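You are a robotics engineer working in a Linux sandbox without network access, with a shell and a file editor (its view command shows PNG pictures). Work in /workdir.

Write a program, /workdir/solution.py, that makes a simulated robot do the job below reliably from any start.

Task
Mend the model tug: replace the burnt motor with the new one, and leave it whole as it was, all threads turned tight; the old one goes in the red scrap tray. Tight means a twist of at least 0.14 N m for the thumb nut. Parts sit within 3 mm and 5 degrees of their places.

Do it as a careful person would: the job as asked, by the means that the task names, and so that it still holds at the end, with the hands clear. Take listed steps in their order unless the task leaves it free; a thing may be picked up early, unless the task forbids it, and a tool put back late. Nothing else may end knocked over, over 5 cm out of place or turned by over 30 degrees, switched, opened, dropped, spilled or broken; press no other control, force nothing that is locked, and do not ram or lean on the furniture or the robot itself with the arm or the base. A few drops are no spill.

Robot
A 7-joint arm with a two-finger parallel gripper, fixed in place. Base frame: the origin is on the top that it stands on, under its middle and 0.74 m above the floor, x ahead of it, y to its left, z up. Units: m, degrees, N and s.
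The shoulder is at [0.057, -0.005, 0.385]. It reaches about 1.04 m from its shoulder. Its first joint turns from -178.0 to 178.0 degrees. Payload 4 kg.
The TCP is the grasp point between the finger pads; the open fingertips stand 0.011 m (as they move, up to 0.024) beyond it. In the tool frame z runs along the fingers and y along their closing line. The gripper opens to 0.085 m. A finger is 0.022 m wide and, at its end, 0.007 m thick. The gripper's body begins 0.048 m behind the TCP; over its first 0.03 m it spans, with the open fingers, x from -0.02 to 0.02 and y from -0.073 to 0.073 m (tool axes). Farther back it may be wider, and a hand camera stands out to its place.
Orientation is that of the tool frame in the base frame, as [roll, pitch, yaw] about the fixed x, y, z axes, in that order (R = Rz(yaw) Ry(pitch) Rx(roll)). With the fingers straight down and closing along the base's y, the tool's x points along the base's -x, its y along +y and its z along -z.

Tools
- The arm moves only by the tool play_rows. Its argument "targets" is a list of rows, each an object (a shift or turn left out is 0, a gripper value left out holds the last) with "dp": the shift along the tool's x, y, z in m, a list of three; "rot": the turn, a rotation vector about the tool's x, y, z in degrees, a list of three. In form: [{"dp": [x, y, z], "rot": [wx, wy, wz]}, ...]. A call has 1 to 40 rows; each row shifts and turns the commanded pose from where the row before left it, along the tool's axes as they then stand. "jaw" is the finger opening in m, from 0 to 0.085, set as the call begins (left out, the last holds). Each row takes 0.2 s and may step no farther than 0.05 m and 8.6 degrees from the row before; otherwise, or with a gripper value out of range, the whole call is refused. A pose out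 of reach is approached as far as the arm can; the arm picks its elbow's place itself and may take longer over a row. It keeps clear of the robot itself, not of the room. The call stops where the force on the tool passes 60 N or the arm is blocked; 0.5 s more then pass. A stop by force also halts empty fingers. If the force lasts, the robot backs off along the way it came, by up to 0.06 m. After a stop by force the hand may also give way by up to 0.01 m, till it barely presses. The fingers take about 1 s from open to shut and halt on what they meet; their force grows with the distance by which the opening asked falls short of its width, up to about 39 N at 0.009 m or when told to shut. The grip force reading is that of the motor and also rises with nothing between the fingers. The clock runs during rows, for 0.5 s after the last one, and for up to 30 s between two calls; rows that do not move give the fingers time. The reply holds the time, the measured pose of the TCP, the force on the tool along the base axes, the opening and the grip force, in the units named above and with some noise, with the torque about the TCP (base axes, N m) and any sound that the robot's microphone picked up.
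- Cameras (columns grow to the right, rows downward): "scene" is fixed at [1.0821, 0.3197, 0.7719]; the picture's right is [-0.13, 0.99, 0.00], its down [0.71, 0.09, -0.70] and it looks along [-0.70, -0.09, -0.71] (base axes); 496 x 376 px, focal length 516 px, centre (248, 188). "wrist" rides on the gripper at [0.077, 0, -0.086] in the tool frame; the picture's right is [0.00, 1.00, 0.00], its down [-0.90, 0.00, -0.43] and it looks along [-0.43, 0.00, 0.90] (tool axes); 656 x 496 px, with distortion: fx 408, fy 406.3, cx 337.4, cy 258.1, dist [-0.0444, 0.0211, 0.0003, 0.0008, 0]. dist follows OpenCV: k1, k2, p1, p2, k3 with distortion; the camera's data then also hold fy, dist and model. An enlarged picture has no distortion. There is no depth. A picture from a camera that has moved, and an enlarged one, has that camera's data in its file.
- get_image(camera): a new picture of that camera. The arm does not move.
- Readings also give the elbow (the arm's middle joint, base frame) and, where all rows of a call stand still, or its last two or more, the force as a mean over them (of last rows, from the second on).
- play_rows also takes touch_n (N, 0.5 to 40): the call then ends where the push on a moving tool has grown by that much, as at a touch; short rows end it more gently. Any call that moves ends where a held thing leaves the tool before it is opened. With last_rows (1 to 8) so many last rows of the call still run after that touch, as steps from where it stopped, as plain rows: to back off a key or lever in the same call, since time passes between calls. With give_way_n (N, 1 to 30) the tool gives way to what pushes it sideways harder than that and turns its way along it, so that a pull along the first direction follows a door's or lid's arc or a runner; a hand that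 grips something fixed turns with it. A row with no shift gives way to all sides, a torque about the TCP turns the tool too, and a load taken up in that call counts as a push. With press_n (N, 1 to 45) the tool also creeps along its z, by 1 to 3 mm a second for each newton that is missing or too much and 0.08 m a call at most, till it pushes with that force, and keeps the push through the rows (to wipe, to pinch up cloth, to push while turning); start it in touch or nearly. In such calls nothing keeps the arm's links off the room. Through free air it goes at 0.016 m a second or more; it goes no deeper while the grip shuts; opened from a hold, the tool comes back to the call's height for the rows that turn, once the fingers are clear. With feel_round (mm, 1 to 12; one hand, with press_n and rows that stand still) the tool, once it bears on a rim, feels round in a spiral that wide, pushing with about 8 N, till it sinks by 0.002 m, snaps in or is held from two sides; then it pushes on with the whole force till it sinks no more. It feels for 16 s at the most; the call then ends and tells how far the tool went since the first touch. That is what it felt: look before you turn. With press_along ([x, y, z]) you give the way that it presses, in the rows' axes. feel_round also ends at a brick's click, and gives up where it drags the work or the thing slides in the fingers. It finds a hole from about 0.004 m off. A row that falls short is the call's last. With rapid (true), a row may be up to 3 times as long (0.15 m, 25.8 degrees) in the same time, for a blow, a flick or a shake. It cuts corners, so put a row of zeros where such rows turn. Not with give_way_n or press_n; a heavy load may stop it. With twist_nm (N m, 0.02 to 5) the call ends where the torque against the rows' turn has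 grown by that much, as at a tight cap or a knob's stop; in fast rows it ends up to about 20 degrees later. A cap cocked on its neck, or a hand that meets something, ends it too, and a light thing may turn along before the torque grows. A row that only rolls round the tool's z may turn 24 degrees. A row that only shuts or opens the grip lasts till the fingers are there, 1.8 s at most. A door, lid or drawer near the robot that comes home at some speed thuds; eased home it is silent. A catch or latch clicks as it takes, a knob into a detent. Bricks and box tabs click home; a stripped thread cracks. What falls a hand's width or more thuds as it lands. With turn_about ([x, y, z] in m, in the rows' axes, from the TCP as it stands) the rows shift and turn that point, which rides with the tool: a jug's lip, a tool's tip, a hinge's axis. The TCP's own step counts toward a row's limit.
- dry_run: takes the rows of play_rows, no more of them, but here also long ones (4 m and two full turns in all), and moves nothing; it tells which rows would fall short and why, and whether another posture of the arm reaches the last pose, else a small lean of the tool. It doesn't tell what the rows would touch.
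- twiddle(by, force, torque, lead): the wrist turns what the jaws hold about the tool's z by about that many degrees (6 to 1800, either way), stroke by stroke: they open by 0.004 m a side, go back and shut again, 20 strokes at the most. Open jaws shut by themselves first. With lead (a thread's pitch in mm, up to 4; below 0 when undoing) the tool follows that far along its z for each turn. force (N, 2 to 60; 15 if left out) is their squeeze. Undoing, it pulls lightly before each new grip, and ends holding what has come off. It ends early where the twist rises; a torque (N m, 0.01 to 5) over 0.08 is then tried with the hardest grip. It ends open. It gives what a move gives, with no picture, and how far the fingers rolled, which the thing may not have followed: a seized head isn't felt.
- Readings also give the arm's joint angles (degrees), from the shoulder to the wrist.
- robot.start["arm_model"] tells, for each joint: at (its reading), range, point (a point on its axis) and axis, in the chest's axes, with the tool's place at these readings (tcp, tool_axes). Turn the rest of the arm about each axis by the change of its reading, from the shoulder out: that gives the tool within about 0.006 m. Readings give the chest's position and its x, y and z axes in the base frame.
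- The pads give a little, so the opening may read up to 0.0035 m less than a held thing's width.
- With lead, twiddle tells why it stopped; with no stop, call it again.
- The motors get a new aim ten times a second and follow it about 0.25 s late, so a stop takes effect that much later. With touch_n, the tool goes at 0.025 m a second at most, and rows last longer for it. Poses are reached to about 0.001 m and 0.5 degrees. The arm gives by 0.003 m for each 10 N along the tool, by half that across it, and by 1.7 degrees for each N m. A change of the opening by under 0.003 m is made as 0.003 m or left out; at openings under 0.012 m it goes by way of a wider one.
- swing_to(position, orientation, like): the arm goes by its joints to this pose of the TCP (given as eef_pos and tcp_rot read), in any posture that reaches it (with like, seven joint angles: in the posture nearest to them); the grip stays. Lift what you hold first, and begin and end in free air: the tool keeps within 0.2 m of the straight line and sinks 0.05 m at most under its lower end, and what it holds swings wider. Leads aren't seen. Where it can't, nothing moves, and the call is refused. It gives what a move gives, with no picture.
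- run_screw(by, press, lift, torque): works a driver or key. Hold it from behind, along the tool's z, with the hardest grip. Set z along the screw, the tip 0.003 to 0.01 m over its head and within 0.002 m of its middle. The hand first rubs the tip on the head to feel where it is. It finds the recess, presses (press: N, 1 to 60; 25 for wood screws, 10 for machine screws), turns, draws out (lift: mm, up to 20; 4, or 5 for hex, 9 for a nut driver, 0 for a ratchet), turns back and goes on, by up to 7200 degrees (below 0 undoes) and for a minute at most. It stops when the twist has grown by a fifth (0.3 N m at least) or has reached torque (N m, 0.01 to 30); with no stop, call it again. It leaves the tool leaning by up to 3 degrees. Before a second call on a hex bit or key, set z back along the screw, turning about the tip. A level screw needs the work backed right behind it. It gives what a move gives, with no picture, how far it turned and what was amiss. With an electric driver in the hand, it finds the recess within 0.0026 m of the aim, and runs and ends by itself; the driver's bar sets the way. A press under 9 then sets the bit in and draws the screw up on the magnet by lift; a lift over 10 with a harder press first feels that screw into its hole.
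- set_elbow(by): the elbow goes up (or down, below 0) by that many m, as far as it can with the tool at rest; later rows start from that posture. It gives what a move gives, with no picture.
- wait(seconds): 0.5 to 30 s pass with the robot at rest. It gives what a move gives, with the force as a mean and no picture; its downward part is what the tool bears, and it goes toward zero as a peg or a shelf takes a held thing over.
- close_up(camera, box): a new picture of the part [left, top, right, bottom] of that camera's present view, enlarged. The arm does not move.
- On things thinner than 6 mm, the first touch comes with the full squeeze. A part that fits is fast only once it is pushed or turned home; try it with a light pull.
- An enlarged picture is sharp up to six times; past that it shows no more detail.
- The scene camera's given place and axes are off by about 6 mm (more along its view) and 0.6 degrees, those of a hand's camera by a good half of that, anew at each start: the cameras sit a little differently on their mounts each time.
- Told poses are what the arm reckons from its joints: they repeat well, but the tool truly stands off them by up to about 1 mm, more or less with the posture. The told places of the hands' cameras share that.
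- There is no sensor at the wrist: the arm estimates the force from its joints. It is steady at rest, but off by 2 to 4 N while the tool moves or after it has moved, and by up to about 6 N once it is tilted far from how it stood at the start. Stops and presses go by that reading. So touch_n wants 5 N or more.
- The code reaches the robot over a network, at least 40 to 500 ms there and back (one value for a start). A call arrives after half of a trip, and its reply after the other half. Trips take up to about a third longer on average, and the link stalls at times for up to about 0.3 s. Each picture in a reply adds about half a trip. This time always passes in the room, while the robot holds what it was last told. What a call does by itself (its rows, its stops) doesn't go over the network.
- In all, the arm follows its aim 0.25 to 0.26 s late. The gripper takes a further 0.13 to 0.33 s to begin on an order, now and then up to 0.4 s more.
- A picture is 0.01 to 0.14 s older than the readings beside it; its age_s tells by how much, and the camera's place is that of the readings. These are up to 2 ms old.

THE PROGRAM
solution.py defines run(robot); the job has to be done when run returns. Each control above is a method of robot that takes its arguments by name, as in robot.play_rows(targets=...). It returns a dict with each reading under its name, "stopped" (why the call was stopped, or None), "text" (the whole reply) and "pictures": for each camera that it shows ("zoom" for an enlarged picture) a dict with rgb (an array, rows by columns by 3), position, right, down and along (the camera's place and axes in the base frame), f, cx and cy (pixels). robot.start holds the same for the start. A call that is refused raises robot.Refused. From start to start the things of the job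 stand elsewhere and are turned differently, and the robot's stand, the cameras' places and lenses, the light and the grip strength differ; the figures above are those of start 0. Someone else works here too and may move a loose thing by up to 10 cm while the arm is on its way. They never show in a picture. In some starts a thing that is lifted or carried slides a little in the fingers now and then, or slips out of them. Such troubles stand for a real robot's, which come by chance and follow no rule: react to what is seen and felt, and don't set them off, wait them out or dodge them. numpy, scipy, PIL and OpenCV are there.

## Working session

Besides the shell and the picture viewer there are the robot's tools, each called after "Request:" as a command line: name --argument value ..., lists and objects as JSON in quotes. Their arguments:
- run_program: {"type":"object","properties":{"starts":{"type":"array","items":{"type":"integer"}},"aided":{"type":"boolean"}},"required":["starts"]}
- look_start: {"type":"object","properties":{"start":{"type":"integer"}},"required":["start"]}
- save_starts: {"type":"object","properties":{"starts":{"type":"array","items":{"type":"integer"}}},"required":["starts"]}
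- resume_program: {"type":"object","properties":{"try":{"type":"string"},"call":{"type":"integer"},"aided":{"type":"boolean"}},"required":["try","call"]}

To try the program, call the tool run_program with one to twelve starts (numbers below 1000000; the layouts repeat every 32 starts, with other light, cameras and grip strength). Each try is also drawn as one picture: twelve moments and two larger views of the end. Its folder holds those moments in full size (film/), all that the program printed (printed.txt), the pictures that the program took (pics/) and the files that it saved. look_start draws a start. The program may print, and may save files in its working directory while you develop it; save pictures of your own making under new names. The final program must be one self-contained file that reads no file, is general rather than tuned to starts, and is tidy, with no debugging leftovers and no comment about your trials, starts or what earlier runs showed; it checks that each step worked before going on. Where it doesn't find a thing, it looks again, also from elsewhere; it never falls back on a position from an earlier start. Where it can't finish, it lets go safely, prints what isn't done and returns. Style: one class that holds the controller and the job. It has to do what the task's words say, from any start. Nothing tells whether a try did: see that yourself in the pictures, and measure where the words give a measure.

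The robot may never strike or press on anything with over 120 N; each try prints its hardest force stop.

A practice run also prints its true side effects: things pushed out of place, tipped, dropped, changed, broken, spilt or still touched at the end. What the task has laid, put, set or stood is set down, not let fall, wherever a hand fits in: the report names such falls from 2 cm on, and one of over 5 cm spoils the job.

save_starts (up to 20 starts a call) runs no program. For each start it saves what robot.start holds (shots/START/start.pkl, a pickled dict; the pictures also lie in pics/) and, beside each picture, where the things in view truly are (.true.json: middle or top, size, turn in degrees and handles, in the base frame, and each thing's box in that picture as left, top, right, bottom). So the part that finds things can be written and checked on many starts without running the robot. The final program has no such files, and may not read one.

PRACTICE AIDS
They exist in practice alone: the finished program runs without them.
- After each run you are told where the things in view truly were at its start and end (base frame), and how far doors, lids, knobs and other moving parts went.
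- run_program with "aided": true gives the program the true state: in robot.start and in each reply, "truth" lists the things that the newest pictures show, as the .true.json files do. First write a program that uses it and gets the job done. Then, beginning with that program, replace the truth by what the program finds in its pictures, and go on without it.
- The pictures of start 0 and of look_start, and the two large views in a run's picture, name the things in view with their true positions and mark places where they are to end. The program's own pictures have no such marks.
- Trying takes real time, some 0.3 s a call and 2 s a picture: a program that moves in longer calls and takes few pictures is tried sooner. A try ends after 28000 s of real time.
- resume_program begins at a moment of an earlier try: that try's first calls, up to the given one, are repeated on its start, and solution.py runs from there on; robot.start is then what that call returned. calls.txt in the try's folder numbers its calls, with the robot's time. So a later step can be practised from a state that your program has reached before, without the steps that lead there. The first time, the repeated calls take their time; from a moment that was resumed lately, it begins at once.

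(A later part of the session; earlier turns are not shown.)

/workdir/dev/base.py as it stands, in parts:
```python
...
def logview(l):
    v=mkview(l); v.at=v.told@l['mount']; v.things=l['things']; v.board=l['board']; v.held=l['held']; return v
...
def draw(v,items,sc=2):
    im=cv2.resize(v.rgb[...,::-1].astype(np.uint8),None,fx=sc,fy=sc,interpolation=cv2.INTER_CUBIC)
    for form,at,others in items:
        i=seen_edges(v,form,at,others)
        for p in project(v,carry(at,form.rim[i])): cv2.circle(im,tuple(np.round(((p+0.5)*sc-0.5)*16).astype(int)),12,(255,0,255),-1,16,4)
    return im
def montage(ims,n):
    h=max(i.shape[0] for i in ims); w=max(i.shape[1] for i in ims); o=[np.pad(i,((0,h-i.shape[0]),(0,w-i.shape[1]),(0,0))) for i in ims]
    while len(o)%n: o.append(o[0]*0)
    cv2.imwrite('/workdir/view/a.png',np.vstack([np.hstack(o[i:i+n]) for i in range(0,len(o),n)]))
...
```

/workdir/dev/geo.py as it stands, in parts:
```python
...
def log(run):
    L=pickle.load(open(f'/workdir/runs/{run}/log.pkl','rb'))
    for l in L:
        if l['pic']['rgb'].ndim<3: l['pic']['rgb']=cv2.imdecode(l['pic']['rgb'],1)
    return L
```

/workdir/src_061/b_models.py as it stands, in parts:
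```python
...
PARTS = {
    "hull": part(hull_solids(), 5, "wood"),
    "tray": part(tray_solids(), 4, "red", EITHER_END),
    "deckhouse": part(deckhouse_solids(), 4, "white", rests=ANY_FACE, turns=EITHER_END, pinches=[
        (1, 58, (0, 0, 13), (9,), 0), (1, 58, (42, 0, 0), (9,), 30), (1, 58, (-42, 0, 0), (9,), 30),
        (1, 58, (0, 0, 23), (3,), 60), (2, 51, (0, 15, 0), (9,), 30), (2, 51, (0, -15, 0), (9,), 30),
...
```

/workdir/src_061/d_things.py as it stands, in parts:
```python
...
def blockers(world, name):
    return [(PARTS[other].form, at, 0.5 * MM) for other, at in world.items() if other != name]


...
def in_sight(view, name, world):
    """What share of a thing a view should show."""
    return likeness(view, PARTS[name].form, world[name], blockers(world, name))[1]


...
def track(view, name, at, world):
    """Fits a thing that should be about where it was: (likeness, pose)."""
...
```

```bash
cd /workdir && grep -n "FORECAST\|SHORT\|ASTRAY\|STOP" runs/065_start9/detail.txt | cut -c1-200 | head -20; awk '/DROP clamp/{f=1} f' runs/065_start9/detail.txt | cut -c1-200 | grep -v "^ *[0-9.]* track" | head -60
```

```text
2:   5.4 SHORT row 1
71: 275.5 SHORT row 1
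153: 562.9 FORECAST off 22 mm [109.3, 56.1, 29.1, 54.7, -24.5, 74.0, -137.0]
207: 768.7 FORECAST off 78 mm [108.5, 54.6, 32.5, 132.7, -21.6, -12.6, 126.5]
215: 783.8 SHORT row 1
216: 789.4 SHORT row 1
217: 791.2 FORECAST off 18 mm [4.1, 72.3, -19.3, 117.9, 104.5, -37.7, 5.6]
238: 856.0 FORECAST off 20 mm [100.3, 33.5, 13.9, 85.1, -8.8, 62.4, -82.9]
263: 939.6 FORECAST off 217 mm [96.7, 55.5, -14.8, 106.3, 114.7, 37.8, -129.6]
302:1090.1 SHORT row 1
351:1200.3 FORECAST off 22 mm [114.8, 42.4, 28.5, 88.7, -23.7, 54.8, -130.5]
1145.1 DROP clamp (40.7 58.7 133.7|0.5 -0.1 20.2)
1154.7 travel (40.7 58.7 280.0|180.0 0.0 127.5) 0.085 -> None j3 -34 j5 24 j6 70 j7 114 pred 130 
1154.7 seek [#107] clamp  [. (0.0 -0.0 0.0|0.0 0.0 0.0)] -> [[0.6522 (5.3 157.7 10.1|162.7 1.2 3.2)] [0.63 (5.2 157.8 10.1|-17.3 1.1 3.1)] [0.5728 (-0.1 142.0 32.0|90.0 -0.0 3.2)]]  cpu3
1161.5 travel (5.3 157.7 124.9|180.0 0.0 158.3) 0.085 -> None j3 -34 j5 37 j6 49 j7 121 pred 150 
1167.2 travel (5.3 157.7 124.9|180.0 0.0 88.3) 0.085 -> None j3 -19 j5 20 j6 44 j7 64 pred 80 
1167.2 seek [#108 #109] clamp  [. (5.3 157.7 10.1|162.7 1.2 3.2)] -> [[0.6424 (5.1 158.8 14.0|-0.0 -0.0 3.7)] [0.6409 (5.1 158.8 14.0|-0.0 -0.0 3.7)] [0.6391 (5.2 158.8 14.0|180.0 -0.0 3.7)]]  cpu4
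1167.2 seek [#109 #108] clamp  [. (5.3 157.7 10.1|162.7 1.2 3.2)] -> [[0.643 (5.2 158.8 14.0|-0.0 -0.0 3.7)] [0.6382 (5.2 158.8 14.0|180.0 -0.0 3.7)] [0.3999 (-4.1 178.8 32.0|90.0 -0.0 3.7)]]  cpu3
1167.2 locate clamp -> None  cpu14
1167.2 plan clamp aside -> None  
1167.2 plan_drag clamp -> [None None]  
1167.2 drag clamp -> False  
1167.2 bring deckhouse apart -> None  
1186.9 travel (5.5 158.1 220.0|180.0 0.0 -121.6) 0.085 -> None j3 31 j5 -24 j6 58 j7 -111 pred -130 
1186.9 seek [#110] clamp  [. (0.0 -0.0 0.0|0.0 0.0 0.0)] -> [[0.5954 (5.0 158.8 14.1|0.0 -0.0 2.9)] [0.5894 (5.0 158.8 14.1|-180.0 -0.0 3.0)] [0.4713 (-5.2 134.5 32.0|90.0 -0.0 0.2)]]  cpu4
1195.2 travel (5.0 158.2 124.5|180.0 0.0 -71.6) 0.085 -> None j3 15 j5 -16 j6 43 j7 -67 pred -80 
1200.3 FORECAST off 22 mm [114.8, 42.4, 28.5, 88.7, -23.7, 54.8, -130.5]
1201.5 travel (5.0 158.2 124.5|-180.0 0.0 -141.6) 0.085 -> None j3 22 j5 -24 j6 44 j7 -130 pred -150 
1201.5 seek [#111 #112] clamp  [. (5.0 158.2 9.7|162.5 0.4 3.1)] -> [[0.5856 (5.2 159.4 14.1|-0.0 0.0 3.0)] [0.5666 (5.2 159.4 14.1|180.0 0.0 3.0)] [0.2846 (29.8 142.6 60.0|87.1 90.0 0.0)]]  cpu4
1201.5 seek [#112 #111] clamp  [. (5.0 158.2 9.7|162.5 0.4 3.1)] -> [[0.5832 (5.2 159.4 14.1|-0.0 0.0 3.0)] [0.567 (5.2 159.4 14.1|180.0 0.0 3.0)] [0.502 (5.8 152.8 14.0|0.0 -0.0 0.0)]]  cpu3
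1201.5 locate clamp -> None  cpu16
1201.5 plan clamp aside -> None  
1201.5 plan_drag clamp -> [None None]  
1201.5 drag clamp -> False  
1201.5 bring deckhouse apart -> None  
1220.5 travel (5.3 158.8 220.0|180.0 0.0 8.4) 0.085 -> None j3 -16 j5 12 j6 55 j7 -9 pred 0 
1220.5 seek [#113] clamp  [. (0.0 -0.0 0.0|0.0 0.0 0.0)] -> [[0.6255 (8.1 158.5 4.0|180.0 -0.0 3.1)] [0.598 (5.3 158.0 9.5|164.5 0.9 3.2)] [0.5759 (5.3 158.0 10.1|-15.8 0.5 3.2)]]  cpu4
1229.6 travel (5.3 158.0 124.2|180.0 0.0 58.4) 0.085 -> None j3 -24 j5 26 j6 45 j7 30 pred 50 
1235.7 travel (5.3 158.0 124.2|180.0 0.0 -41.6) 0.085 -> None j3 -1 j5 1 j6 42 j7 -51 pred -50 
1235.7 seek [#114 #115] clamp  [. (5.3 158.0 9.4|164.4 1.1 3.2)] -> [[0.6357 (5.6 159.0 14.1|-0.0 0.0 3.4)] [0.613 (5.6 159.1 14.1|180.0 0.0 3.4)] [0.3476 (-21.1 130.0 14.0|-0.0 -0.0 -90.2)]]  cpu3
1235.7 seek [#115 #114] clamp  [. (5.3 158.0 9.4|164.4 1.1 3.2)] -> [[0.604 (8.3 159.2 14.1|0.0 0.0 3.4)] [0.5745 (8.3 159.2 14.1|180.0 0.0 3.4)] [0.4076 (5.0 152.6 14.1|0.0 0.0 0.0)]]  cpu3
1235.7 locate clamp -> None  cpu16
1235.7 plan clamp aside -> None  
1235.7 plan_drag clamp -> [None None]  
1235.7 drag clamp -> False  
1235.7 bring deckhouse apart -> None  
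1255.5 travel (5.6 158.3 220.0|180.0 0.0 138.4) 0.085 -> None j3 -48 j5 38 j6 63 j7 101 pred 131 
1255.5 seek [#116] clamp  [. (0.0 -0.0 0.0|0.0 0.0 0.0)] -> [[0.6892 (6.2 157.2 10.7|164.5 1.2 3.2)] [0.6782 (6.2 157.2 10.8|-15.5 1.4 3.1)] [0.6775 (6.2 157.2 10.8|-15.4 1.4 3.1)]]  cpu4
1263.7 travel (6.2 157.0 124.5|180.0 0.0 158.2) 0.085 -> None j3 -46 j5 48 j6 54 j7 114 pred 150 
1269.6 travel (6.2 157.0 124.5|180.0 0.0 88.2) 0.085 -> None j3 -30 j5 32 j6 47 j7 55 pred 80 
1269.6 seek [#117 #118] clamp  [. (6.2 157.0 9.7|162.2 0.1 3.4)] -> [[0.6542 (5.6 158.6 14.0|-0.0 -0.0 3.6)] [0.6524 (5.8 158.6 14.0|180.0 -0.0 3.6)] [0.5796 (10.8 159.0 14.0|-0.0 0.0 3.6)]]  cpu4
1269.6 seek [#118 #117] clamp  [. (6.2 157.0 9.7|162.2 0.1 3.4)] -> [[0.6574 (5.9 158.6 14.0|-0.0 -0.0 3.6)] [0.6511 (5.9 158.6 14.0|180.0 -0.0 3.6)] [0.4004 (-1.4 176.1 32.0|90.0 0.0 3.2)]]  cpu4
1269.6 locate clamp -> None  cpu17
1269.6 plan clamp aside -> None  
1269.6 plan_drag clamp -> [None None]  
1269.6 drag clamp -> False  
1269.6 bring clamp aside !! RuntimeError('the clamp would not go to its place')
```

View /workdir/runs/065_start9/film.png

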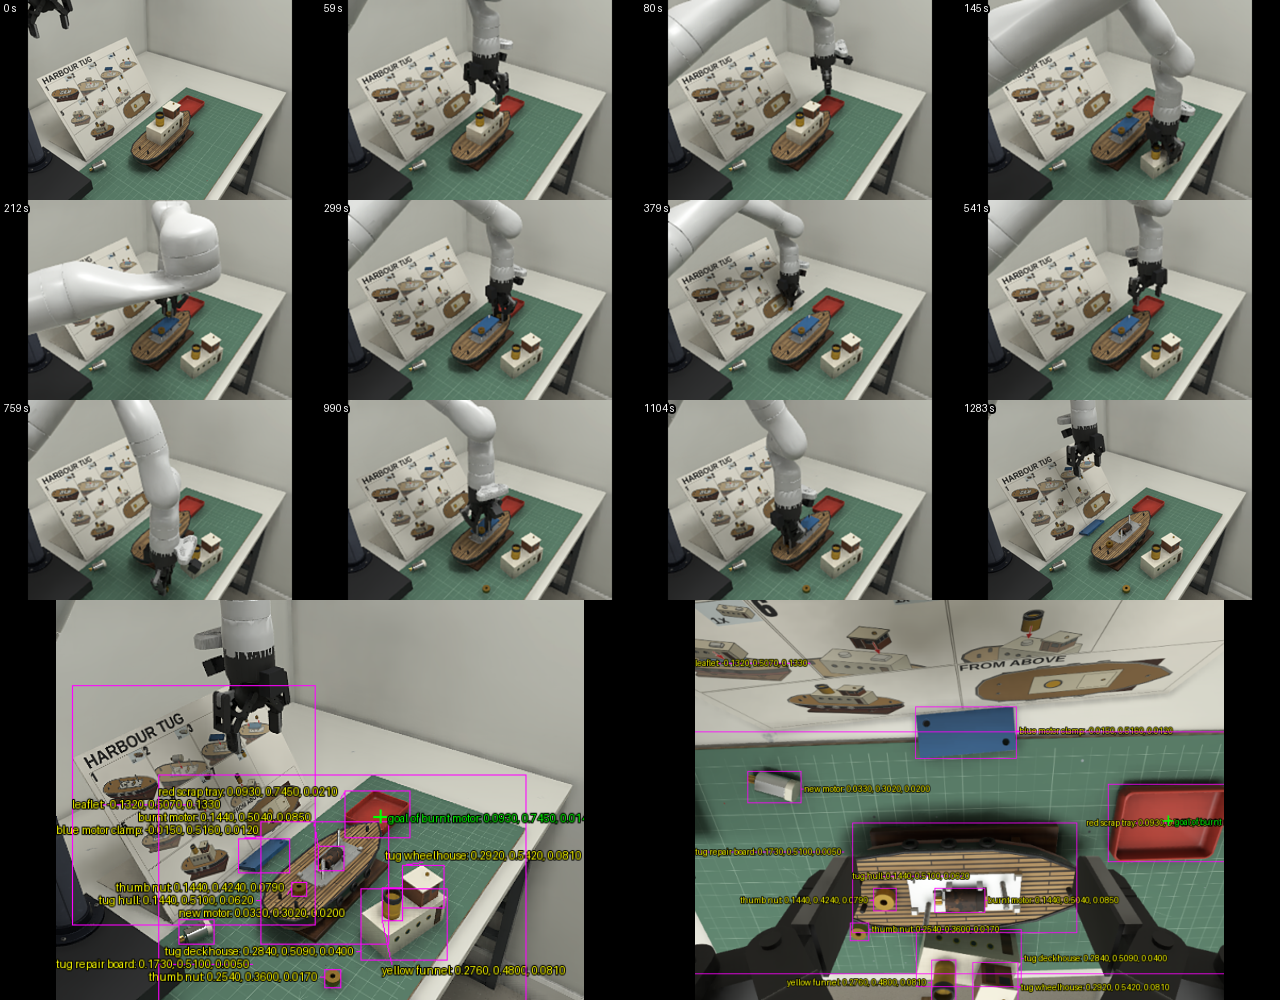

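```bash
cd /workdir && cat dev/t_replay.py; echo ------; cat dev/lib.py; echo -----; cat dev/mock.py | head -120; cat tools/kd.sh; cat tools/ed.py
```

```text
"""t_replay.py srcdir names runs... : repeats the logged track calls; least and median score, old and new"""
import sys,glob,re; A=sys.argv[1:]; sys.argv=sys.argv[:1]
exec(open('/workdir/dev/base.py').read().replace('/workdir/src/','/workdir/%s/'%A[0]))
S={}
for run in A[2:]:
    L=geo.log(run)
    for line in open(f'/workdir/runs/{run}/detail.txt'):
        m=re.match(r'\s*[\d.]+ (track|track_held) #(\d+) ([a-z ]+) \((.*?)\)\s+-> \[([\d.]+) \((.*?)\)',line)
        if not m or m[3] not in A[1].split(',') or float(m[5])<0.45: continue
        v=logview(L[int(m[2])]); P=lambda t:(lambda x:v.board@pose(*np.multiply(x[:3],MM),*x[3:]))([float(k) for k in t.replace('|',' ').split()])
        if m[3] not in v.things: continue
        s,a=globals()[m[1]](v,m[3],P(m[4]),v.things); S.setdefault(m[1]+' '+m[3],[]).append((float(m[5]),s,1000*distance(a,P(m[6]))))
        if s<0.55: print(run,m[2],m[3],m[5],'%.2f'%s)
for k,a in S.items(): a=np.array(a); print(k,len(a),'old',np.percentile(a[:,0],[0,50]),'new',np.percentile(a[:,1],[0,50]),'moved',np.percentile(a[:,2],[50,100]))
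------
import numpy as np, cv2, time, json, os
from scipy.spatial.transform import Rotation as Rot
np.set_printoptions(precision=4, suppress=True, linewidth=160)
def down(yaw):
    "tool straight down; tool x toward heading yaw (deg)"
    return Rot.from_euler('xyz',[180,0,yaw],degrees=True).as_matrix()
class Dev:
    def __init__(s,robot):
        s.robot=robot; s.r=robot.start; s.truth={}
        s.note(robot.start)
        if 'eef_pos' not in robot.start: s.note(robot.wait(seconds=0.5))
    def note(s,r):
        if 'eef_pos' in r:
            s.r=r; s.p=np.array(r['eef_pos']); s.R=Rot.from_euler('xyz',r['tcp_rot'],degrees=True).as_matrix()
        if r.get('truth'):
            s.truth={}
            for t in r['truth']:
                n=t['name']
                while n in s.truth: n+="'"
                s.truth[n]=t
        return r
    def show(s,tag='',r=None):
        r=r or s.r
        extra={k:v for k,v in r.items() if k not in('text','pictures','truth','t','eef_pos','tcp_rot','wrist_force','moment','opening','grip_force','joint angles','elbow','chest position','chest axes','arm_model',"joints allow a turn about the tool's z of") and v is not None and not k.startswith('stopped ')}
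        if 'stopped' in extra: extra['stopped']=extra['stopped'][:70]
        print(tag,'t',r['t'],r['eef_pos'],r['tcp_rot'],'F',r['wrist_force'],'M',r['moment'],'o',r['opening'],r['grip_force'],extra or '')
    def rows(s,p,R,step=0.04,turn=8.0):
        d=np.asarray(p,float)-s.p; w=Rot.from_matrix(s.R.T@R).as_rotvec()
        n=int(max(1,np.ceil(np.linalg.norm(d)/step),np.ceil(np.degrees(np.linalg.norm(w))/turn)))
        out=[]
        for i in range(n):
            Ri=s.R@Rot.from_rotvec(w*i/n).as_matrix()
            out.append({'dp':(Ri.T@d/n).tolist(),'rot':np.degrees(w/n).tolist()})
        return out
    def move(s,p,R=None,step=0.04,turn=8.0,still=0,**kw):
        R=s.R if R is None else R
        rows=s.rows(p,R,step,turn)+[{}]*still
        while rows:
            r=s.note(s.robot.play_rows(targets=rows[:40],**kw)); rows=rows[40:]
            if r['stopped']: break
        return r
    def jaw(s,w,n=1):
        return s.note(s.robot.play_rows(targets=[{}]*n,jaw=w))
    def pic(s,cam='wrist'):
        return s.note(s.robot.get_image(camera=cam))['pictures'][cam]
    def zoom(s,box,cam='wrist'):
        return s.note(s.robot.close_up(camera=cam,box=[int(b) for b in box]))['pictures']['zoom']
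    def cam_at(s,eye,target,yaw):
        "tool pose that puts the wrist camera at eye looking at target"
        a=np.asarray(target,float)-eye; a/=np.linalg.norm(a)
        right=np.array([np.sin(np.radians(yaw)),-np.cos(np.radians(yaw)),0.]); right-=a*(right@a); right/=np.linalg.norm(right)
        dn=np.cross(a,right)
        C=np.array([[0,1,0],[-0.9026,0,-0.4306],[-0.4306,0,0.9026]]).T
        R=np.stack([right,dn,a],1)@C.T
        R=Rot.from_matrix(R).as_matrix()
        return eye-R@np.array([0.077,0,-0.086]),R
    def frame(s,x,y,yaw):
        s.o=np.array([x,y,0.]); s.yaw=yaw; s.T=Rot.from_euler('z',yaw,degrees=True).as_matrix()
    def W(s,x,y,z): return s.o+s.T@np.array([x,y,z])
    def L(s,p): return s.T.T@(np.array(p)-s.o)
    def go(s,x,y,z,a=0,tilt=0,fix=0,**kw):
        R=down(s.yaw+a)@Rot.from_euler('y',tilt,degrees=True).as_matrix()
        r=s.move(s.W(x,y,z),R,**kw)
        for i in range(fix): r=s.move(s.W(x,y,z),R)
        return r
    def home(s,z=0.33):
        j7=s.r['joint angles'][6]; y0=np.degrees(np.arctan2(s.R[1,0],s.R[0,0]))
        az0=np.degrees(np.arctan2(s.p[1],s.p[0])); az=np.degrees(np.arctan2(s.o[1],s.o[0]))
        want=-j7+(az-az0+180)%360-180
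        dy=s.yaw-y0; dy+=360*round((want-dy)/360)
        p0=s.p.copy(); p1=s.W(0,0,z)
        for k in (1/3,2/3,1): s.move(p0+(p1-p0)*k,down(y0+dy*k))
    def tr(s,*names):
        for n,t in s.truth.items():
            if not names or any(k in n for k in names):
                print('   ',n,s.L(t.get('centre',t.get('top'))),t['size'],'yaw',t['yaw']-s.yaw,'tilt',t.get('tilt'),t.get('foot_top_z'),{k:v for k,v in t.items() if k not in('name','centre','top','size','yaw','tilt','foot_top_z','box')} or '')
    def roll(s,deg,dz=0,per=24,**kw):
        n=int(np.ceil(abs(deg)/per))
        return s.note(s.robot.play_rows(targets=[{'dp':[0,0,dz/n],'rot':[0,0,deg/n]}]*n,**kw))
    def j7(s): return s.r['joint angles'][6]
    def a(s): return np.degrees(np.arctan2(s.R[1,0],s.R[0,0]))-s.yaw
-----
exec(open('/workdir/dev/base.py').read())
def layout(s):
    T=json.load(open(glob.glob(f'/workdir/shots/{s}/pics/*scene.true.json')[0])); T=T if isinstance(T,list) else T.get('things',T)
    return truths({t['name']:t for t in T if 'centre' in t})
def mender(s):
    st=geo.start(s); R=SimpleNamespace(start=st,Refused=KeyError); m=TugMender(R); tr=layout(s)
    H=at_height(tr['deckhouse'],0); m.board=H; m.world={'hull':H}
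    for n,(p,seat) in SEATS.items():
        if n!='new motor': m.world[n]=m.world[p]@seat
    m.world['tray']=H@pose(.235,.05); m.world['new motor']=tr.get('new motor',H@pose(-.2,-.09,.02,yaw=50))
    m.fixtures+=[(BOARD,H),(TABLE,H)]; m.keep_out=[(LEAFLET,H)]
    m.bare=(abs(CELLS[...,0])<.37)&(CELLS[...,1]>-.205)&(CELLS[...,1]<.145)&~((abs(CELLS[...,0])<.13)&(abs(CELLS[...,1])<.06))
    m.reaches=lambda t:True; m.unwind=lambda:None; m.aim=m.tool=H@pose(z=.2,roll=180); m.joint=last_joint(m.tool)
    return m
def rel(m,at):
    d=inverse(m.board)@at; return '(%.0f %.0f %.0f|%.0f)'%(*d[:3,3]*1000,lean(d))
def bring(m,name,where,out):
    for k in range(6):
        if m.is_at(name,where): return True
        t=time.time(); mv=m.plan(name,where)
        if not mv:
            tool,sh=m.plan_drag(name)
            if tool is None: out.append('STUCK %.0fs'%(time.time()-t)); return False
            m.relocate(name,shifted(m.world[name],sh)); out.append('drag>%s t%.0f %.0fs'%(rel(m,m.world[name]),180-lean(tool),time.time()-t)); continue
        g,parent,place=mv; a=m.world[name]@g.at; P=m.placed(parent,place); b=P@g.at
        out.append('%s>%s w%.0f c%.0f t%.0f/%.0f j%.0f/%.0f%s'%(name[:5],rel(m,P) if not parent else parent,g.width*1000,g.cost,180-lean(a),180-lean(b),last_joint(a),last_joint(b),' %.0fs'%(time.time()-t) if time.time()-t>1.5 else ''))
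        m.relocate(name,P)
    out.append('LOOP'); return False
JOB=[('deckhouse','aside'),('fore nut','aside'),('aft nut','aside'),('clamp','aside'),('burnt motor','tray'),('new motor','seat'),('clamp','seat'),('fore nut','seat'),('aft nut','seat'),('deckhouse','seat')]
if __name__=='__main__' and len(sys.argv)>1: exec(sys.argv[1])
#!/bin/sh
export OMP_NUM_THREADS=1 OPENBLAS_NUM_THREADS=1 SRC=$1
cd /workdir; python dev/t_kdrops.py "new motor" 3 50; python dev/t_kdrops.py clamp 3 70; python dev/t_kdrops.py "fore nut" 2 70; echo done
"""usage: from ed import sub; sub('f', old, new)"""
import glob
def sub(k,old,new,n=1):
    f=glob.glob(f'/workdir/src/{k}_*.py')[0] if len(k)==1 else k; s=open(f).read()
    assert s.count(old)==n,(s.count(old),old[:80]); open(f,'w').write(s.replace(old,new))
def between(k,a,b,new):
    f=glob.glob(f'/workdir/src/{k}_*.py')[0] if len(k)==1 else k; s=open(f).read()
    assert s.count(a)==1,(s.count(a),a); i=s.index(a); j=s.index(b,i+1); open(f,'w').write(s[:i]+new+s[j:])
```

```bash
cd /workdir && cat dev/kin.py; echo ------; cat dev/t_kdrops.py; echo -----; cat dev/t_kin.py; nproc
```

```text
"""kinematic mock of the robot: runs travel/plan of the real class, records the arm's clearances"""
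exec(open('/workdir/dev/arm.py').read().split("if __name__")[0])
exec(open('/workdir/dev/mock.py').read().split('\n',1)[1].split("if __name__")[0])
K=np.linspace(0,1,14)[:,None]
LQ=np.array([(x,.165+.193*t,.265*t) for x in np.linspace(-.25,.33,30) for t in np.linspace(0,1,16)])
def gaps(q,B):
    T,P,A=fk(q); s,e,w=carry(B,P[[1,3,5]]); X=np.r_[s+K*(e-s),e+K*(w-e)]
    shelf=np.hypot(np.maximum(.34-X[:,1],0),np.maximum(.745-X[:,2],0)).min()
    return 1000*(shelf-.046),1000*(np.linalg.norm(X[:,None]-LQ,axis=2).min()-.046),1000*(.565-X[:,1].max()-.046),1000*e[2]
def null(q):
    T,P,A=fk(q); return np.linalg.svd(np.r_[np.cross(A,T[:3,3]-P).T,A.T])[2][-1]
class Kin:
    Refused=KeyError
    def __init__(s,st,H):
        s.start=st; s.q=np.radians(st['joint angles']); s.cmd=fk(s.q)[0]; s.B=inverse(H); s.o=.085; s.log=[]; s.ev=[]; s.tag=''
    def rec(s): s.log.append((*gaps(s.q,s.B),swiv(s.q),s.tag))
    def reply(s,**k):
        T,P,A=fk(s.q)
        return {'t':0,'eef_pos':T[:3,3],'tcp_rot':Rotation.from_matrix(T[:3,:3]).as_euler('xyz',degrees=True),'opening':s.o,'joint angles':list(np.degrees(s.q)),'elbow':list(P[3]),'stopped':None,'chest position':[0,0,.385],**k}
    def play_rows(s,targets,jaw=None,**o):
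        if jaw is not None: s.o=jaw
        for r in targets:
            rot=np.radians(r.get('rot',[0,0,0])); dp=np.array(r.get('dp',[0,0,0]))
            s.cmd=s.cmd@nudge(np.r_[dp,rot])
            s.q=ik(s.q,s.cmd,np.r_[np.ones(6),.35 if abs(rot[2])>.27 else 1]); s.rec(); T=fk(s.q)[0]
            if distance(T,s.cmd)>.008 or turn_between(T,s.cmd)>5: s.cmd=T; s.ev.append('short'); return s.reply(**{'out of reach':1})
        return s.reply()
    def set_elbow(s,by):
        goal=max(8,.5*abs(swiv(s.q))); s.ev.append('e')
        for _ in range(100):
            if abs(swiv(s.q))<=goal: break
            n=null(s.q); c=min((s.q+.04*n,s.q-.04*n),key=lambda q:abs(swiv(q)))
            if (c<LIM[:,0]).any() or (c>LIM[:,1]).any(): break
            s.q=ik(c,s.cmd); s.rec()
        return s.reply()
    def swing_to(s,position,orientation,like):
        T=pose(*position,*orientation); q=ik(np.radians(np.array(like,float)),T,n=40); a=s.q; s.ev.append('swing')
        for k in np.linspace(0,1,12): s.q=a+k*(q-a); s.rec()
        s.cmd=T; return s.reply()
    def dry_run(s,targets):
        q,cmd=s.q,s.cmd
        for r in targets:
            step=np.r_[r['dp'],np.radians(r['rot'])]; n=int(max(np.linalg.norm(step[:3])/.05,np.linalg.norm(step[3:])/.15))+1
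            for k in range(1,n+1): t=cmd@nudge(step*k/n); q=ik(q,t)
            cmd=t; T=fk(q)[0]
            if distance(T,t)>.004 or turn_between(T,t)>3: return {'would fall short':1}
        return {}
    def wait(s,seconds): return s.reply()
def rig(s):
    m=mender(s); del m.reaches, m.unwind
    m.keep_out=[(f,m.board) for f in (LEAFLET,*([SHELF] if 'SHELF' in globals() else []))]
    R=m.robot=Kin(m.robot.start,m.board); m.note(R.reply()); m.aim=m.tool; R.rec(); return m
def k_survey(m):
    m.robot.tag='survey'; H=m.board; m.pass_mast(); m.unwind(); m.fly([at_height(m.aim,.32)]) if hasattr(m,'fly') else 0; m.travel(H@pose(z=.32,roll=180),.085)
    for yaw in (-80,80,0): m.travel(H@pose(z=.215,roll=180,yaw=yaw))
def k_locate(m,name):
    m.look=lambda:None; m.robot.tag='look '+name; at=m.world.pop(name); m.missing[name]=(at,{})
    try:
        m.look_at(at[:3,3],.2,0)
        for t in (50,-50): m.look_at(at[:3,3],.06+np.linalg.norm(PARTS[name].form.high),t)
    finally: m.world[name]=at; m.missing.clear()
def k_pick(m,name,grip):
    planned=m.world[name]@grip.at; opening,way=m.access(name,m.world[name],grip,slanting=True)
    hover=way*(m.headroom(name,planned,grip.width) if way is UP else RETREAT); m.shunned.append(planned)
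    m.travel(shifted(planned,hover),opening); m.move([planned]); m.set_jaw(grip.width); m.take_up(name)
    m.move([shifted(m.aim,UP*.015 if way is UP else hover)]); m.shunned.pop()
def k_put(m,name,parent,place):
    P=m.placed(parent,place); tool=P@inverse(m.load[name]); m.travel(raised(tool,.025)); m.move([tool]); m.let_go(m.width+.012); m.relocate(name,P)
    m.fly([raised(m.aim,m.headroom(name,m.aim,m.width))])
def k_bring(m,name,where,out):
    m.robot.tag=name+'>'+where; fails=0
    for k in range(10):
        try:
            if not m.held and m.is_at(name,where):
                if name in STUDS and where=='seat': k_screw(m,name)
                return True
            if not m.held and m.on_stud(name):
                m.unwind(); yaw=bearing(m.seat_of(name)[:3,3]-SHOULDER)+np.clip(m.roll_now(),-120,120)
                m.travel(m.over_nut(name,.035,yaw),NUT_OPENING); m.move([m.over_nut(name,.006,yaw)]); [(m.roll(m.joint+STROKE/2),m.roll(-STROKE)) for k in range(3)]; m.set_jaw(NUT_WIDTH)
                m.world[name]=raised(m.seat_of(name),THREAD); m.take_up(name)
            t=time.process_time(); mv=m.plan(name,None if m.held and fails>1 else where); t=time.process_time()-t
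            if not mv and where=='apart': return
            if not mv:
                tool,sh=m.plan_drag(name)
                if tool is None:
                    if 'way' in out: out.append('STUCK'); return False
                    out.append('way')
                    for other in ('deckhouse','clamp'):
                        if other!=name and other in m.world and m.is_at(other,'aside'): k_bring(m,other,'apart',out)
                    m.keep_out[0]=LEAFLET,m.board@pose(y=.02); continue
                m.travel(raised(tool,RETREAT),0.); m.move([tool]); m.move([shifted(tool,sh)]); m.fly([raised(m.aim,RETREAT)])
                m.relocate(name,shifted(m.world[name],sh)); out.append('drag'); continue
            g,parent,place=mv; P=m.placed(parent,place); a=m.things()[name]@g.at; b=P@g.at
            wy=lambda t:1000*carry(inverse(m.board),wrist(t)+SHOULDER)[1]
            out.append('%s t%.0f/%.0f y%.0f/%.0f%s'%(rel(m,P) if not parent else parent,180-lean(a),180-lean(b),wy(a),wy(b),' %.0fs'%t if t>3 else ''))
            if not m.held: k_pick(m,name,g)
            k_put(m,name,parent,place); fails=0
        except InterruptedError as e: out.append('!'+str(e)[:24]); fails=fails+1 if m.held else 0
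        except RuntimeError as e: out.append('!!'+str(e)[:24]); return False
    out.append('LOOP'); return False
def k_screw(m,name):
    m.robot.tag='screw '+name; m.unwind(); yaw=bearing(m.seat_of(name)[:3,3]-SHOULDER)+np.clip(m.roll_now(),-120,120)
    m.travel(m.over_nut(name,.035,yaw),NUT_OPENING); m.move([m.over_nut(name,.006,yaw)]); [(m.roll(m.joint-STROKE/2),m.roll(STROKE)) for k in range(3)]
def worst(R,first=0):
    L=R.log[first:]; o=[]
    for k,n in enumerate(('shelf','leaf','wall','elbow')):
        l=min(L,key=lambda l:l[k]); o.append('%s %.0f'%(n,l[k])+(' [%s]'%l[5] if l[k]<(40,40,40,400)[k] else ''))
    return ' '.join(o)+' swivel %.0f..%.0f'%(min(l[4] for l in L),max(l[4] for l in L))
------
"""t_kdrops.py name seed count : recovery from random lying poses, with the arm's kinematics"""
exec(open('/workdir/dev/kin.py').read())
import warnings; warnings.filterwarnings('ignore')
name,seed,count=sys.argv[1],int(sys.argv[2]),int(sys.argv[3]); ok=0; T=[]; G=[]; N=[]; E=0
ONLY=[int(a) for a in sys.argv[4:]]
for k in ONLY or range(count):
    rng=np.random.default_rng(seed*1000+k)
    s=int(rng.choice([1,4,8,12,16,0,13,28,30,9,2,3,5,20])); m=rig(s); R=m.robot; out=[]; H=m.board
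    m.swing(H@pose(z=.25,roll=180),[float(bearing(H[:3,3]-SHOULDER)),30,0,90,0,60,0]); w=m.world
    m.relocate('deckhouse',H@pose(rng.uniform(-.1,.1),-.145,.0355))
    for n in STUDS: w[n]=H@DECK_BERTHS[n]
    if name!='burnt motor': w['burnt motor']=H@pose(.235,.05,.024)
    if name in('fore nut','clamp'): w['new motor']=H@SEATS['new motor'][1]
    else: w['clamp']=H@pose(-.2,-.15,.014)
    th=PARTS[name]
    while True:
        rest=th.rests[rng.integers(min(len(th.rests),2 if name=='clamp' else 9))]; x,y=rng.uniform(-.17,.17),rng.normal(0,.075)
        if name=='new motor': x=rng.uniform(-.33,.1)
        level=MAT_TOP if abs(y)>0.04 or abs(x)>.145 or name=='clamp' else DECK_TOP
        at=resting(th.form,H@pose(x,y,yaw=rng.uniform(0,360))@rest,level)
        if -.19<y<.14 and m.has_room([(th.form,raised(at,0.6*MM))],m.obstacles(name),0.0002) and borne(m.obstacles(name),name,at[:3,3],level,0.002): break
    if ONLY:
        note=m.note
        def note2(r,m=m,note=note):
            note(r); print('     ',R.tag,rel(m,m.tool),'swivel %.0f'%swiv(R.q),np.degrees(R.q).round().astype(int).tolist(),'pred %.0f'%last_joint(m.tool),R.ev[-1:] , 'SHORT'*('out of reach' in r)); return r
        m.note=note2
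    m.relocate(name,at); t=time.process_time(); R.log=R.log[-1:]; R.ev=[]
    k_locate(m,name); r=k_bring(m,name,'tray' if name=='burnt motor' else 'seat' if name!='fore nut' else 'aside',out)
    if r: r=k_bring(m,name,'seat',out) if name=='fore nut' else r
    L=[l for l in R.log if not l[5].startswith('screw')]; R.log=L
    ok+=r; T.append(time.process_time()-t); g=np.min([l[:4] for l in L],0); G.append(g); N.append(len(out)); e=sum(o[0]=='!' for o in out); E+=e>0
    if not r or e or g[:3].min()<30: print(k,'s',s,rel(m,at),worst(R),'\n     ',' | '.join(out),' '.join(R.ev),flush=True)
G=np.array(G); print(name,ok,'of',count,'with errors',E,'moves %.2f'%np.mean(N),'shelf<5:',(G[:,0]<5).sum(),'leaf<5:',(G[:,1]<5).sum(),'min',G.min(0).round(),'time',np.percentile(T,[50,90,100]))
-----
exec(open('/workdir/dev/kin.py').read())
import warnings; warnings.filterwarnings('ignore')
for s in map(int,sys.argv[1:]):
    m=rig(s); R=m.robot; g0=R.log[0][0]; out=[]
    try: k_survey(m)
    except InterruptedError as e: out.append('!survey '+str(e))
    g1=min(l[0] for l in R.log); n=len(R.log)
    for name in ('tray','new motor'): k_locate(m,name)
    ok=all(k_bring(m,*j,out) for j in JOB)
    print(s,'sh y %.0f'%(1000*carry(R.B,SHOULDER)[1]),'start %.0f survey %.0f |'%(g0,g1),worst(R,n),ok,len(out),[o for o in out if o[0] in '!SLd'],' '.join(R.ev),flush=True)
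2
```

```bash
cd /workdir && cat dev/base.py; cat > /tmp/t3.py <<'EOF'
import sys; sys.argv=sys.argv[:1]
exec(open('/workdir/dev/base.py').read())
L=geo.log('065_start3')
def rel(v,at):
    d=inverse(v.board)@at; return '(%.1f %.1f %.1f|%.1f %.1f %.1f)'%(*d[:3,3]*1000,*Rotation.from_matrix(d[:3,:3]).as_euler('xyz',degrees=True))
for k in (72,73,74,75):
    v=logview(L[k]); w=dict(v.things); print(k)
    for n in ('hull','deckhouse','wheelhouse','funnel'):
        s,a=track(v,n,w[n],w); print('  ',n,'sight %.2f'%in_sight(v,n,w),rel(v,w[n]),'%.2f'%s,rel(v,a))
    cv2.imwrite('/workdir/view/p%d.png'%k,cv2.imdecode(L[k]['pic']['rgb'],1)[...,::-1])
EOF
python /tmp/t3.py; python - <<'EOF'
import cv2,numpy as np
I=[cv2.imread('/workdir/view/p%d.png'%k) for k in (72,73,74,75)]
cv2.imwrite('/workdir/view/a.png',np.vstack([np.hstack(I[:2]),np.hstack(I[2:])]))
EOF
```

```text
import sys, pickle, time, json, glob; sys.path.insert(0,'/workdir/dev')
import geo
import os
for f in sorted(glob.glob('/workdir/'+os.environ.get('SRC','src')+'/[a-f]_*.py')): exec(compile(open(f).read(),f,'exec'))
np.set_printoptions(precision=2, suppress=True, linewidth=170)
NAMES={'tug hull':('hull',(0,0,-0.062)),'tug deckhouse':('deckhouse',(0,0,-0.0045)),'tug wheelhouse':('wheelhouse',(0,0,-0.0025)),'yellow funnel':('funnel',(0,0,0)),'thumb nut':('fore nut',(0,0,0)),"thumb nut'":('aft nut',(0,0,0)),'blue motor clamp':('clamp',(0,0,0)),'new motor':('new motor',(0.0055,0,0)),'burnt motor':('burnt motor',(0.0055,0,0)),'red scrap tray':('tray',(0,0,-0.021))}
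def truths(tr):
    if not tr: return {}
    if isinstance(tr,list):
        d={}
        for t in tr: d[t['name']+"'"*(t['name'] in d)]=t
        tr=d
    return {m:pose(*tr[n]['centre'],yaw=tr[n]['yaw'])@pose(*off) for n,(m,off) in NAMES.items() if n in tr and 'centre' in tr[n]}
def logview(l):
    v=mkview(l); v.at=v.told@l['mount']; v.things=l['things']; v.board=l['board']; v.held=l['held']; return v
def mkview(l):
    T=np.eye(4); T[:3,:3]=l['R']; T[:3,3]=l['p']; v=develop(l['pic'],T)
    v.screens=[(hand_shapes(round(l['o']*1000))[0],T,0.0015),(ROBOT_STAND,np.eye(4),0)]; v.tag=l['tag']; v.truth=truths(l['truth']); v.o=l['o']
    return v
def draw(v,items,sc=2):
    im=cv2.resize(v.rgb[...,::-1].astype(np.uint8),None,fx=sc,fy=sc,interpolation=cv2.INTER_CUBIC)
    for form,at,others in items:
        i=seen_edges(v,form,at,others)
        for p in project(v,carry(at,form.rim[i])): cv2.circle(im,tuple(np.round(((p+0.5)*sc-0.5)*16).astype(int)),12,(255,0,255),-1,16,4)
    return im
def montage(ims,n):
    h=max(i.shape[0] for i in ims); w=max(i.shape[1] for i in ims); o=[np.pad(i,((0,h-i.shape[0]),(0,w-i.shape[1]),(0,0))) for i in ims]
    while len(o)%n: o.append(o[0]*0)
    cv2.imwrite('/workdir/view/a.png',np.vstack([np.hstack(o[i:i+n]) for i in range(0,len(o),n)]))
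def err(a,b):
    d=inverse(b)@a; return np.r_[d[:3,3]*1000,Rotation.from_matrix(d[:3,:3]).as_rotvec(degrees=True)]
def setview(e):
    l=dict(e['l']); l['pic']=dict(l['pic'])
    if l['pic']['rgb'].ndim<3: l['pic']['rgb']=cv2.imdecode(l['pic']['rgb'],1)
    v=mkview(l); v.at=v.told@e['mount']; return v
72
   hull sight 0.60 (2.1 0.2 -0.0|-0.0 0.0 0.2) 0.81 (0.1 -0.3 -0.0|-0.0 0.0 0.2)
   deckhouse sight 0.46 (1.5 -140.1 35.6|-0.0 -0.0 -14.9) 0.53 (1.6 -153.8 35.6|-0.0 -0.0 -11.2)
   wheelhouse sight 0.45 (34.1 -148.3 78.6|0.0 -0.0 -14.8) 0.93 (35.9 -154.9 78.2|-0.0 0.0 -7.4)
   funnel sight 0.00 (-27.5 -132.1 81.1|-0.0 -0.0 -14.9) 0.00 (-26.6 -133.5 81.1|-0.0 -0.0 -14.9)Traceback (most recent call last):
  File "/tmp/t3.py", line 10, in <module>
    cv2.imwrite('/workdir/view/p%d.png'%k,cv2.imdecode(L[k]['pic']['rgb'],1)[...,::-1])
                                          ~~~~~~~~~~~~^^^^^^^^^^^^^^^^^^^^^^
cv2.error: OpenCV(4.12.0) /io/opencv/modules/imgcodecs/src/loadsave.cpp:1268: error: (-215:Assertion failed) buf.checkVector(1, CV_8U) > 0 in function 'imdecode_'

[ WARN:0@0.007] global loadsave.cpp:275 findDecoder imread_('/workdir/view/p72.png'): can't open/read file: check file path/integrity
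[ WARN:0@0.007] global loadsave.cpp:275 findDecoder imread_('/workdir/view/p73.png'): can't open/read file: check file path/integrity
[ WARN:0@0.007] global loadsave.cpp:275 findDecoder imread_('/workdir/view/p74.png'): can't open/read file: check file path/integrity
[ WARN:0@0.007] global loadsave.cpp:275 findDecoder imread_('/workdir/view/p75.png'): can't open/read file: check file path/integrity
Traceback (most recent call last):
  File "<stdin>", line 3, in <module>
cv2.error: OpenCV(4.12.0) :-1: error: (-5:Bad argument) in function 'imwrite'
> Overload resolution failed:
>  - img data type = object is not supported
>  - Expected Ptr<cv::UMat> for argument 'img'
```

View /workdir/view/a.png

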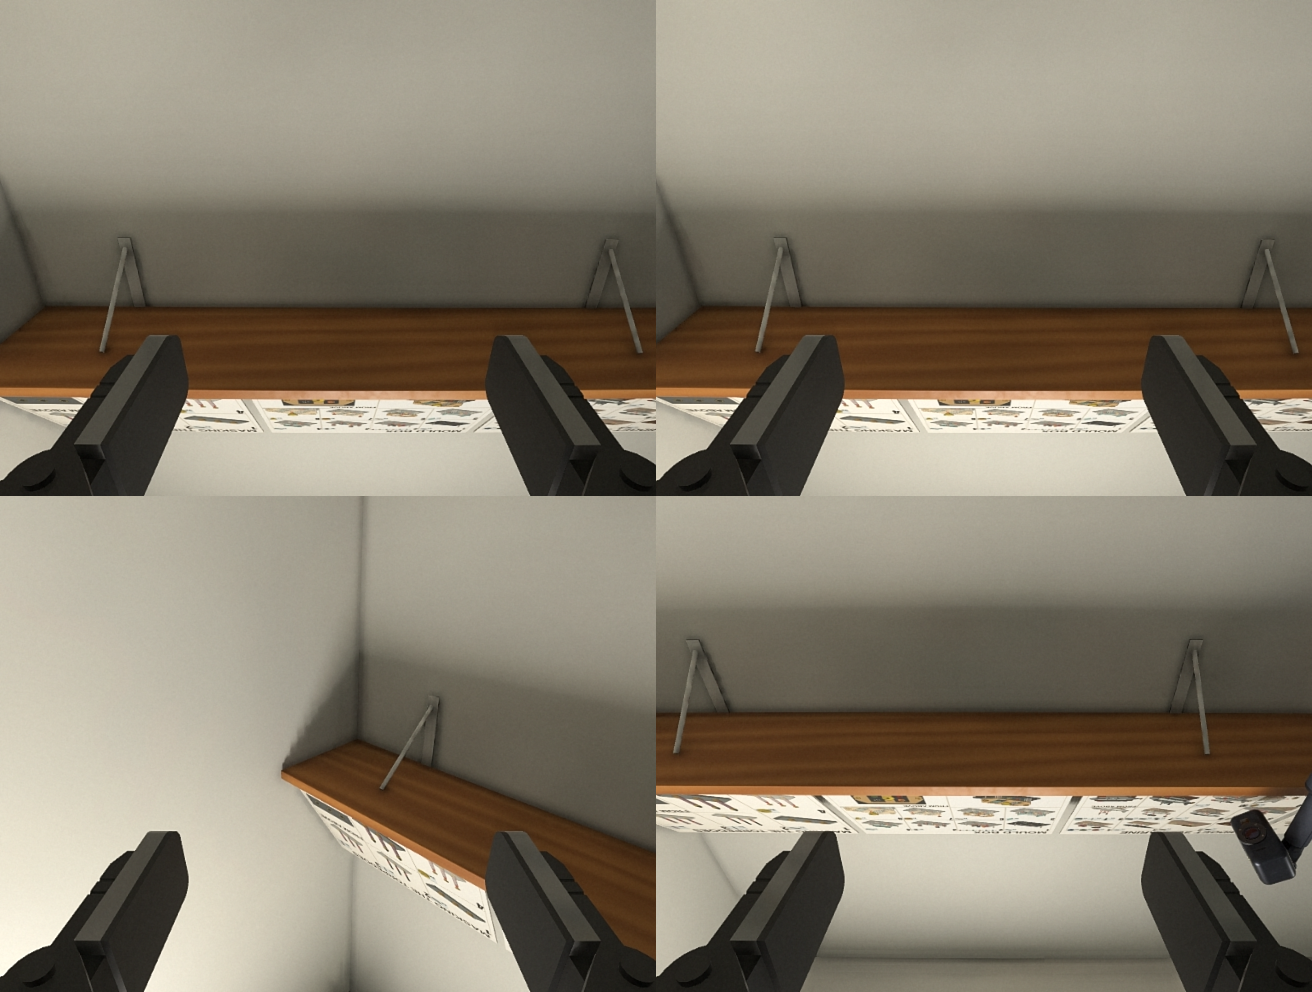

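```bash
cd /workdir && cat > /tmp/t3.py <<'EOF'
import sys; sys.argv=sys.argv[:1]
exec(open('/workdir/dev/base.py').read())
L=geo.log('065_start3'); ims=[]
def rel(v,at):
    d=inverse(v.board)@at; return '(%.1f %.1f %.1f|%.1f %.1f %.1f)'%(*d[:3,3]*1000,*Rotation.from_matrix(d[:3,:3]).as_euler('xyz',degrees=True))
for k in (72,73,74,75):
    v=logview(L[k]); w=dict(v.things); print(k)
    for n in ('hull','deckhouse','wheelhouse','funnel'):
        s,a=track(v,n,w[n],w); print('  ',n,'sight %.2f'%in_sight(v,n,w),rel(v,w[n]),'%.2f'%s,rel(v,a))
    ims.append(draw(v,[(PARTS['deckhouse'].form,w['deckhouse'],blockers(w,'deckhouse'))],1))
montage(ims,2)
EOF
python /tmp/t3.py
```

```text
72
   hull sight 0.60 (2.1 0.2 -0.0|-0.0 0.0 0.2) 0.81 (0.1 -0.3 -0.0|-0.0 0.0 0.2)
   deckhouse sight 0.46 (1.5 -140.1 35.6|-0.0 -0.0 -14.9) 0.53 (1.6 -153.8 35.6|-0.0 -0.0 -11.2)
   wheelhouse sight 0.45 (34.1 -148.3 78.6|0.0 -0.0 -14.8) 0.93 (35.9 -154.9 78.2|-0.0 0.0 -7.4)
   funnel sight 0.00 (-27.5 -132.1 81.1|-0.0 -0.0 -14.9) 0.00 (-26.6 -133.5 81.1|-0.0 -0.0 -14.9)
73
   hull sight 0.37 (2.1 0.2 -0.0|-0.0 0.0 0.2) 0.83 (-0.8 -0.3 -0.0|-0.0 0.0 0.1)
   deckhouse sight 0.62 (1.5 -140.1 35.6|-0.0 -0.0 -14.9) 0.58 (1.8 -150.7 35.6|-0.0 -0.0 -7.5)
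   wheelhouse sight 0.65 (34.1 -148.3 78.6|0.0 -0.0 -14.8) 0.65 (35.0 -154.5 78.6|-0.0 0.0 -7.2)
   funnel sight 0.58 (-27.5 -132.1 81.1|-0.0 -0.0 -14.9) 0.86 (-27.6 -146.7 81.1|-0.0 -0.0 -14.9)
74
   hull sight 0.63 (2.1 0.2 -0.0|-0.0 0.0 0.2) 0.72 (-0.2 -0.3 -0.0|-0.0 0.0 0.1)
   deckhouse sight 0.46 (1.5 -140.1 35.6|-0.0 -0.0 -14.9) 0.84 (2.2 -150.7 35.6|-0.0 0.0 -7.4)
   wheelhouse sight 0.29 (34.1 -148.3 78.6|0.0 -0.0 -14.8) 0.90 (36.3 -150.8 78.6|0.0 -0.0 -7.6)
   funnel sight 0.00 (-27.5 -132.1 81.1|-0.0 -0.0 -14.9) 0.00 (-27.4 -131.9 81.1|-0.0 -0.0 -14.9)
75
   hull sight 0.65 (2.1 0.2 -0.0|-0.0 0.0 0.2) 0.79 (-0.2 -0.8 -0.0|-0.0 0.0 0.1)
   deckhouse sight 0.36 (1.5 -140.1 35.6|-0.0 -0.0 -14.9) 0.88 (2.1 -151.1 35.6|0.0 -0.0 -7.5)
   wheelhouse sight 0.00 (34.1 -148.3 78.6|0.0 -0.0 -14.8) 0.00 (34.7 -148.3 78.6|0.0 -0.0 -16.2)
   funnel sight 0.00 (-27.5 -132.1 81.1|-0.0 -0.0 -14.9) 0.00 (-26.6 -132.5 81.1|-0.0 -0.0 -14.9)
```

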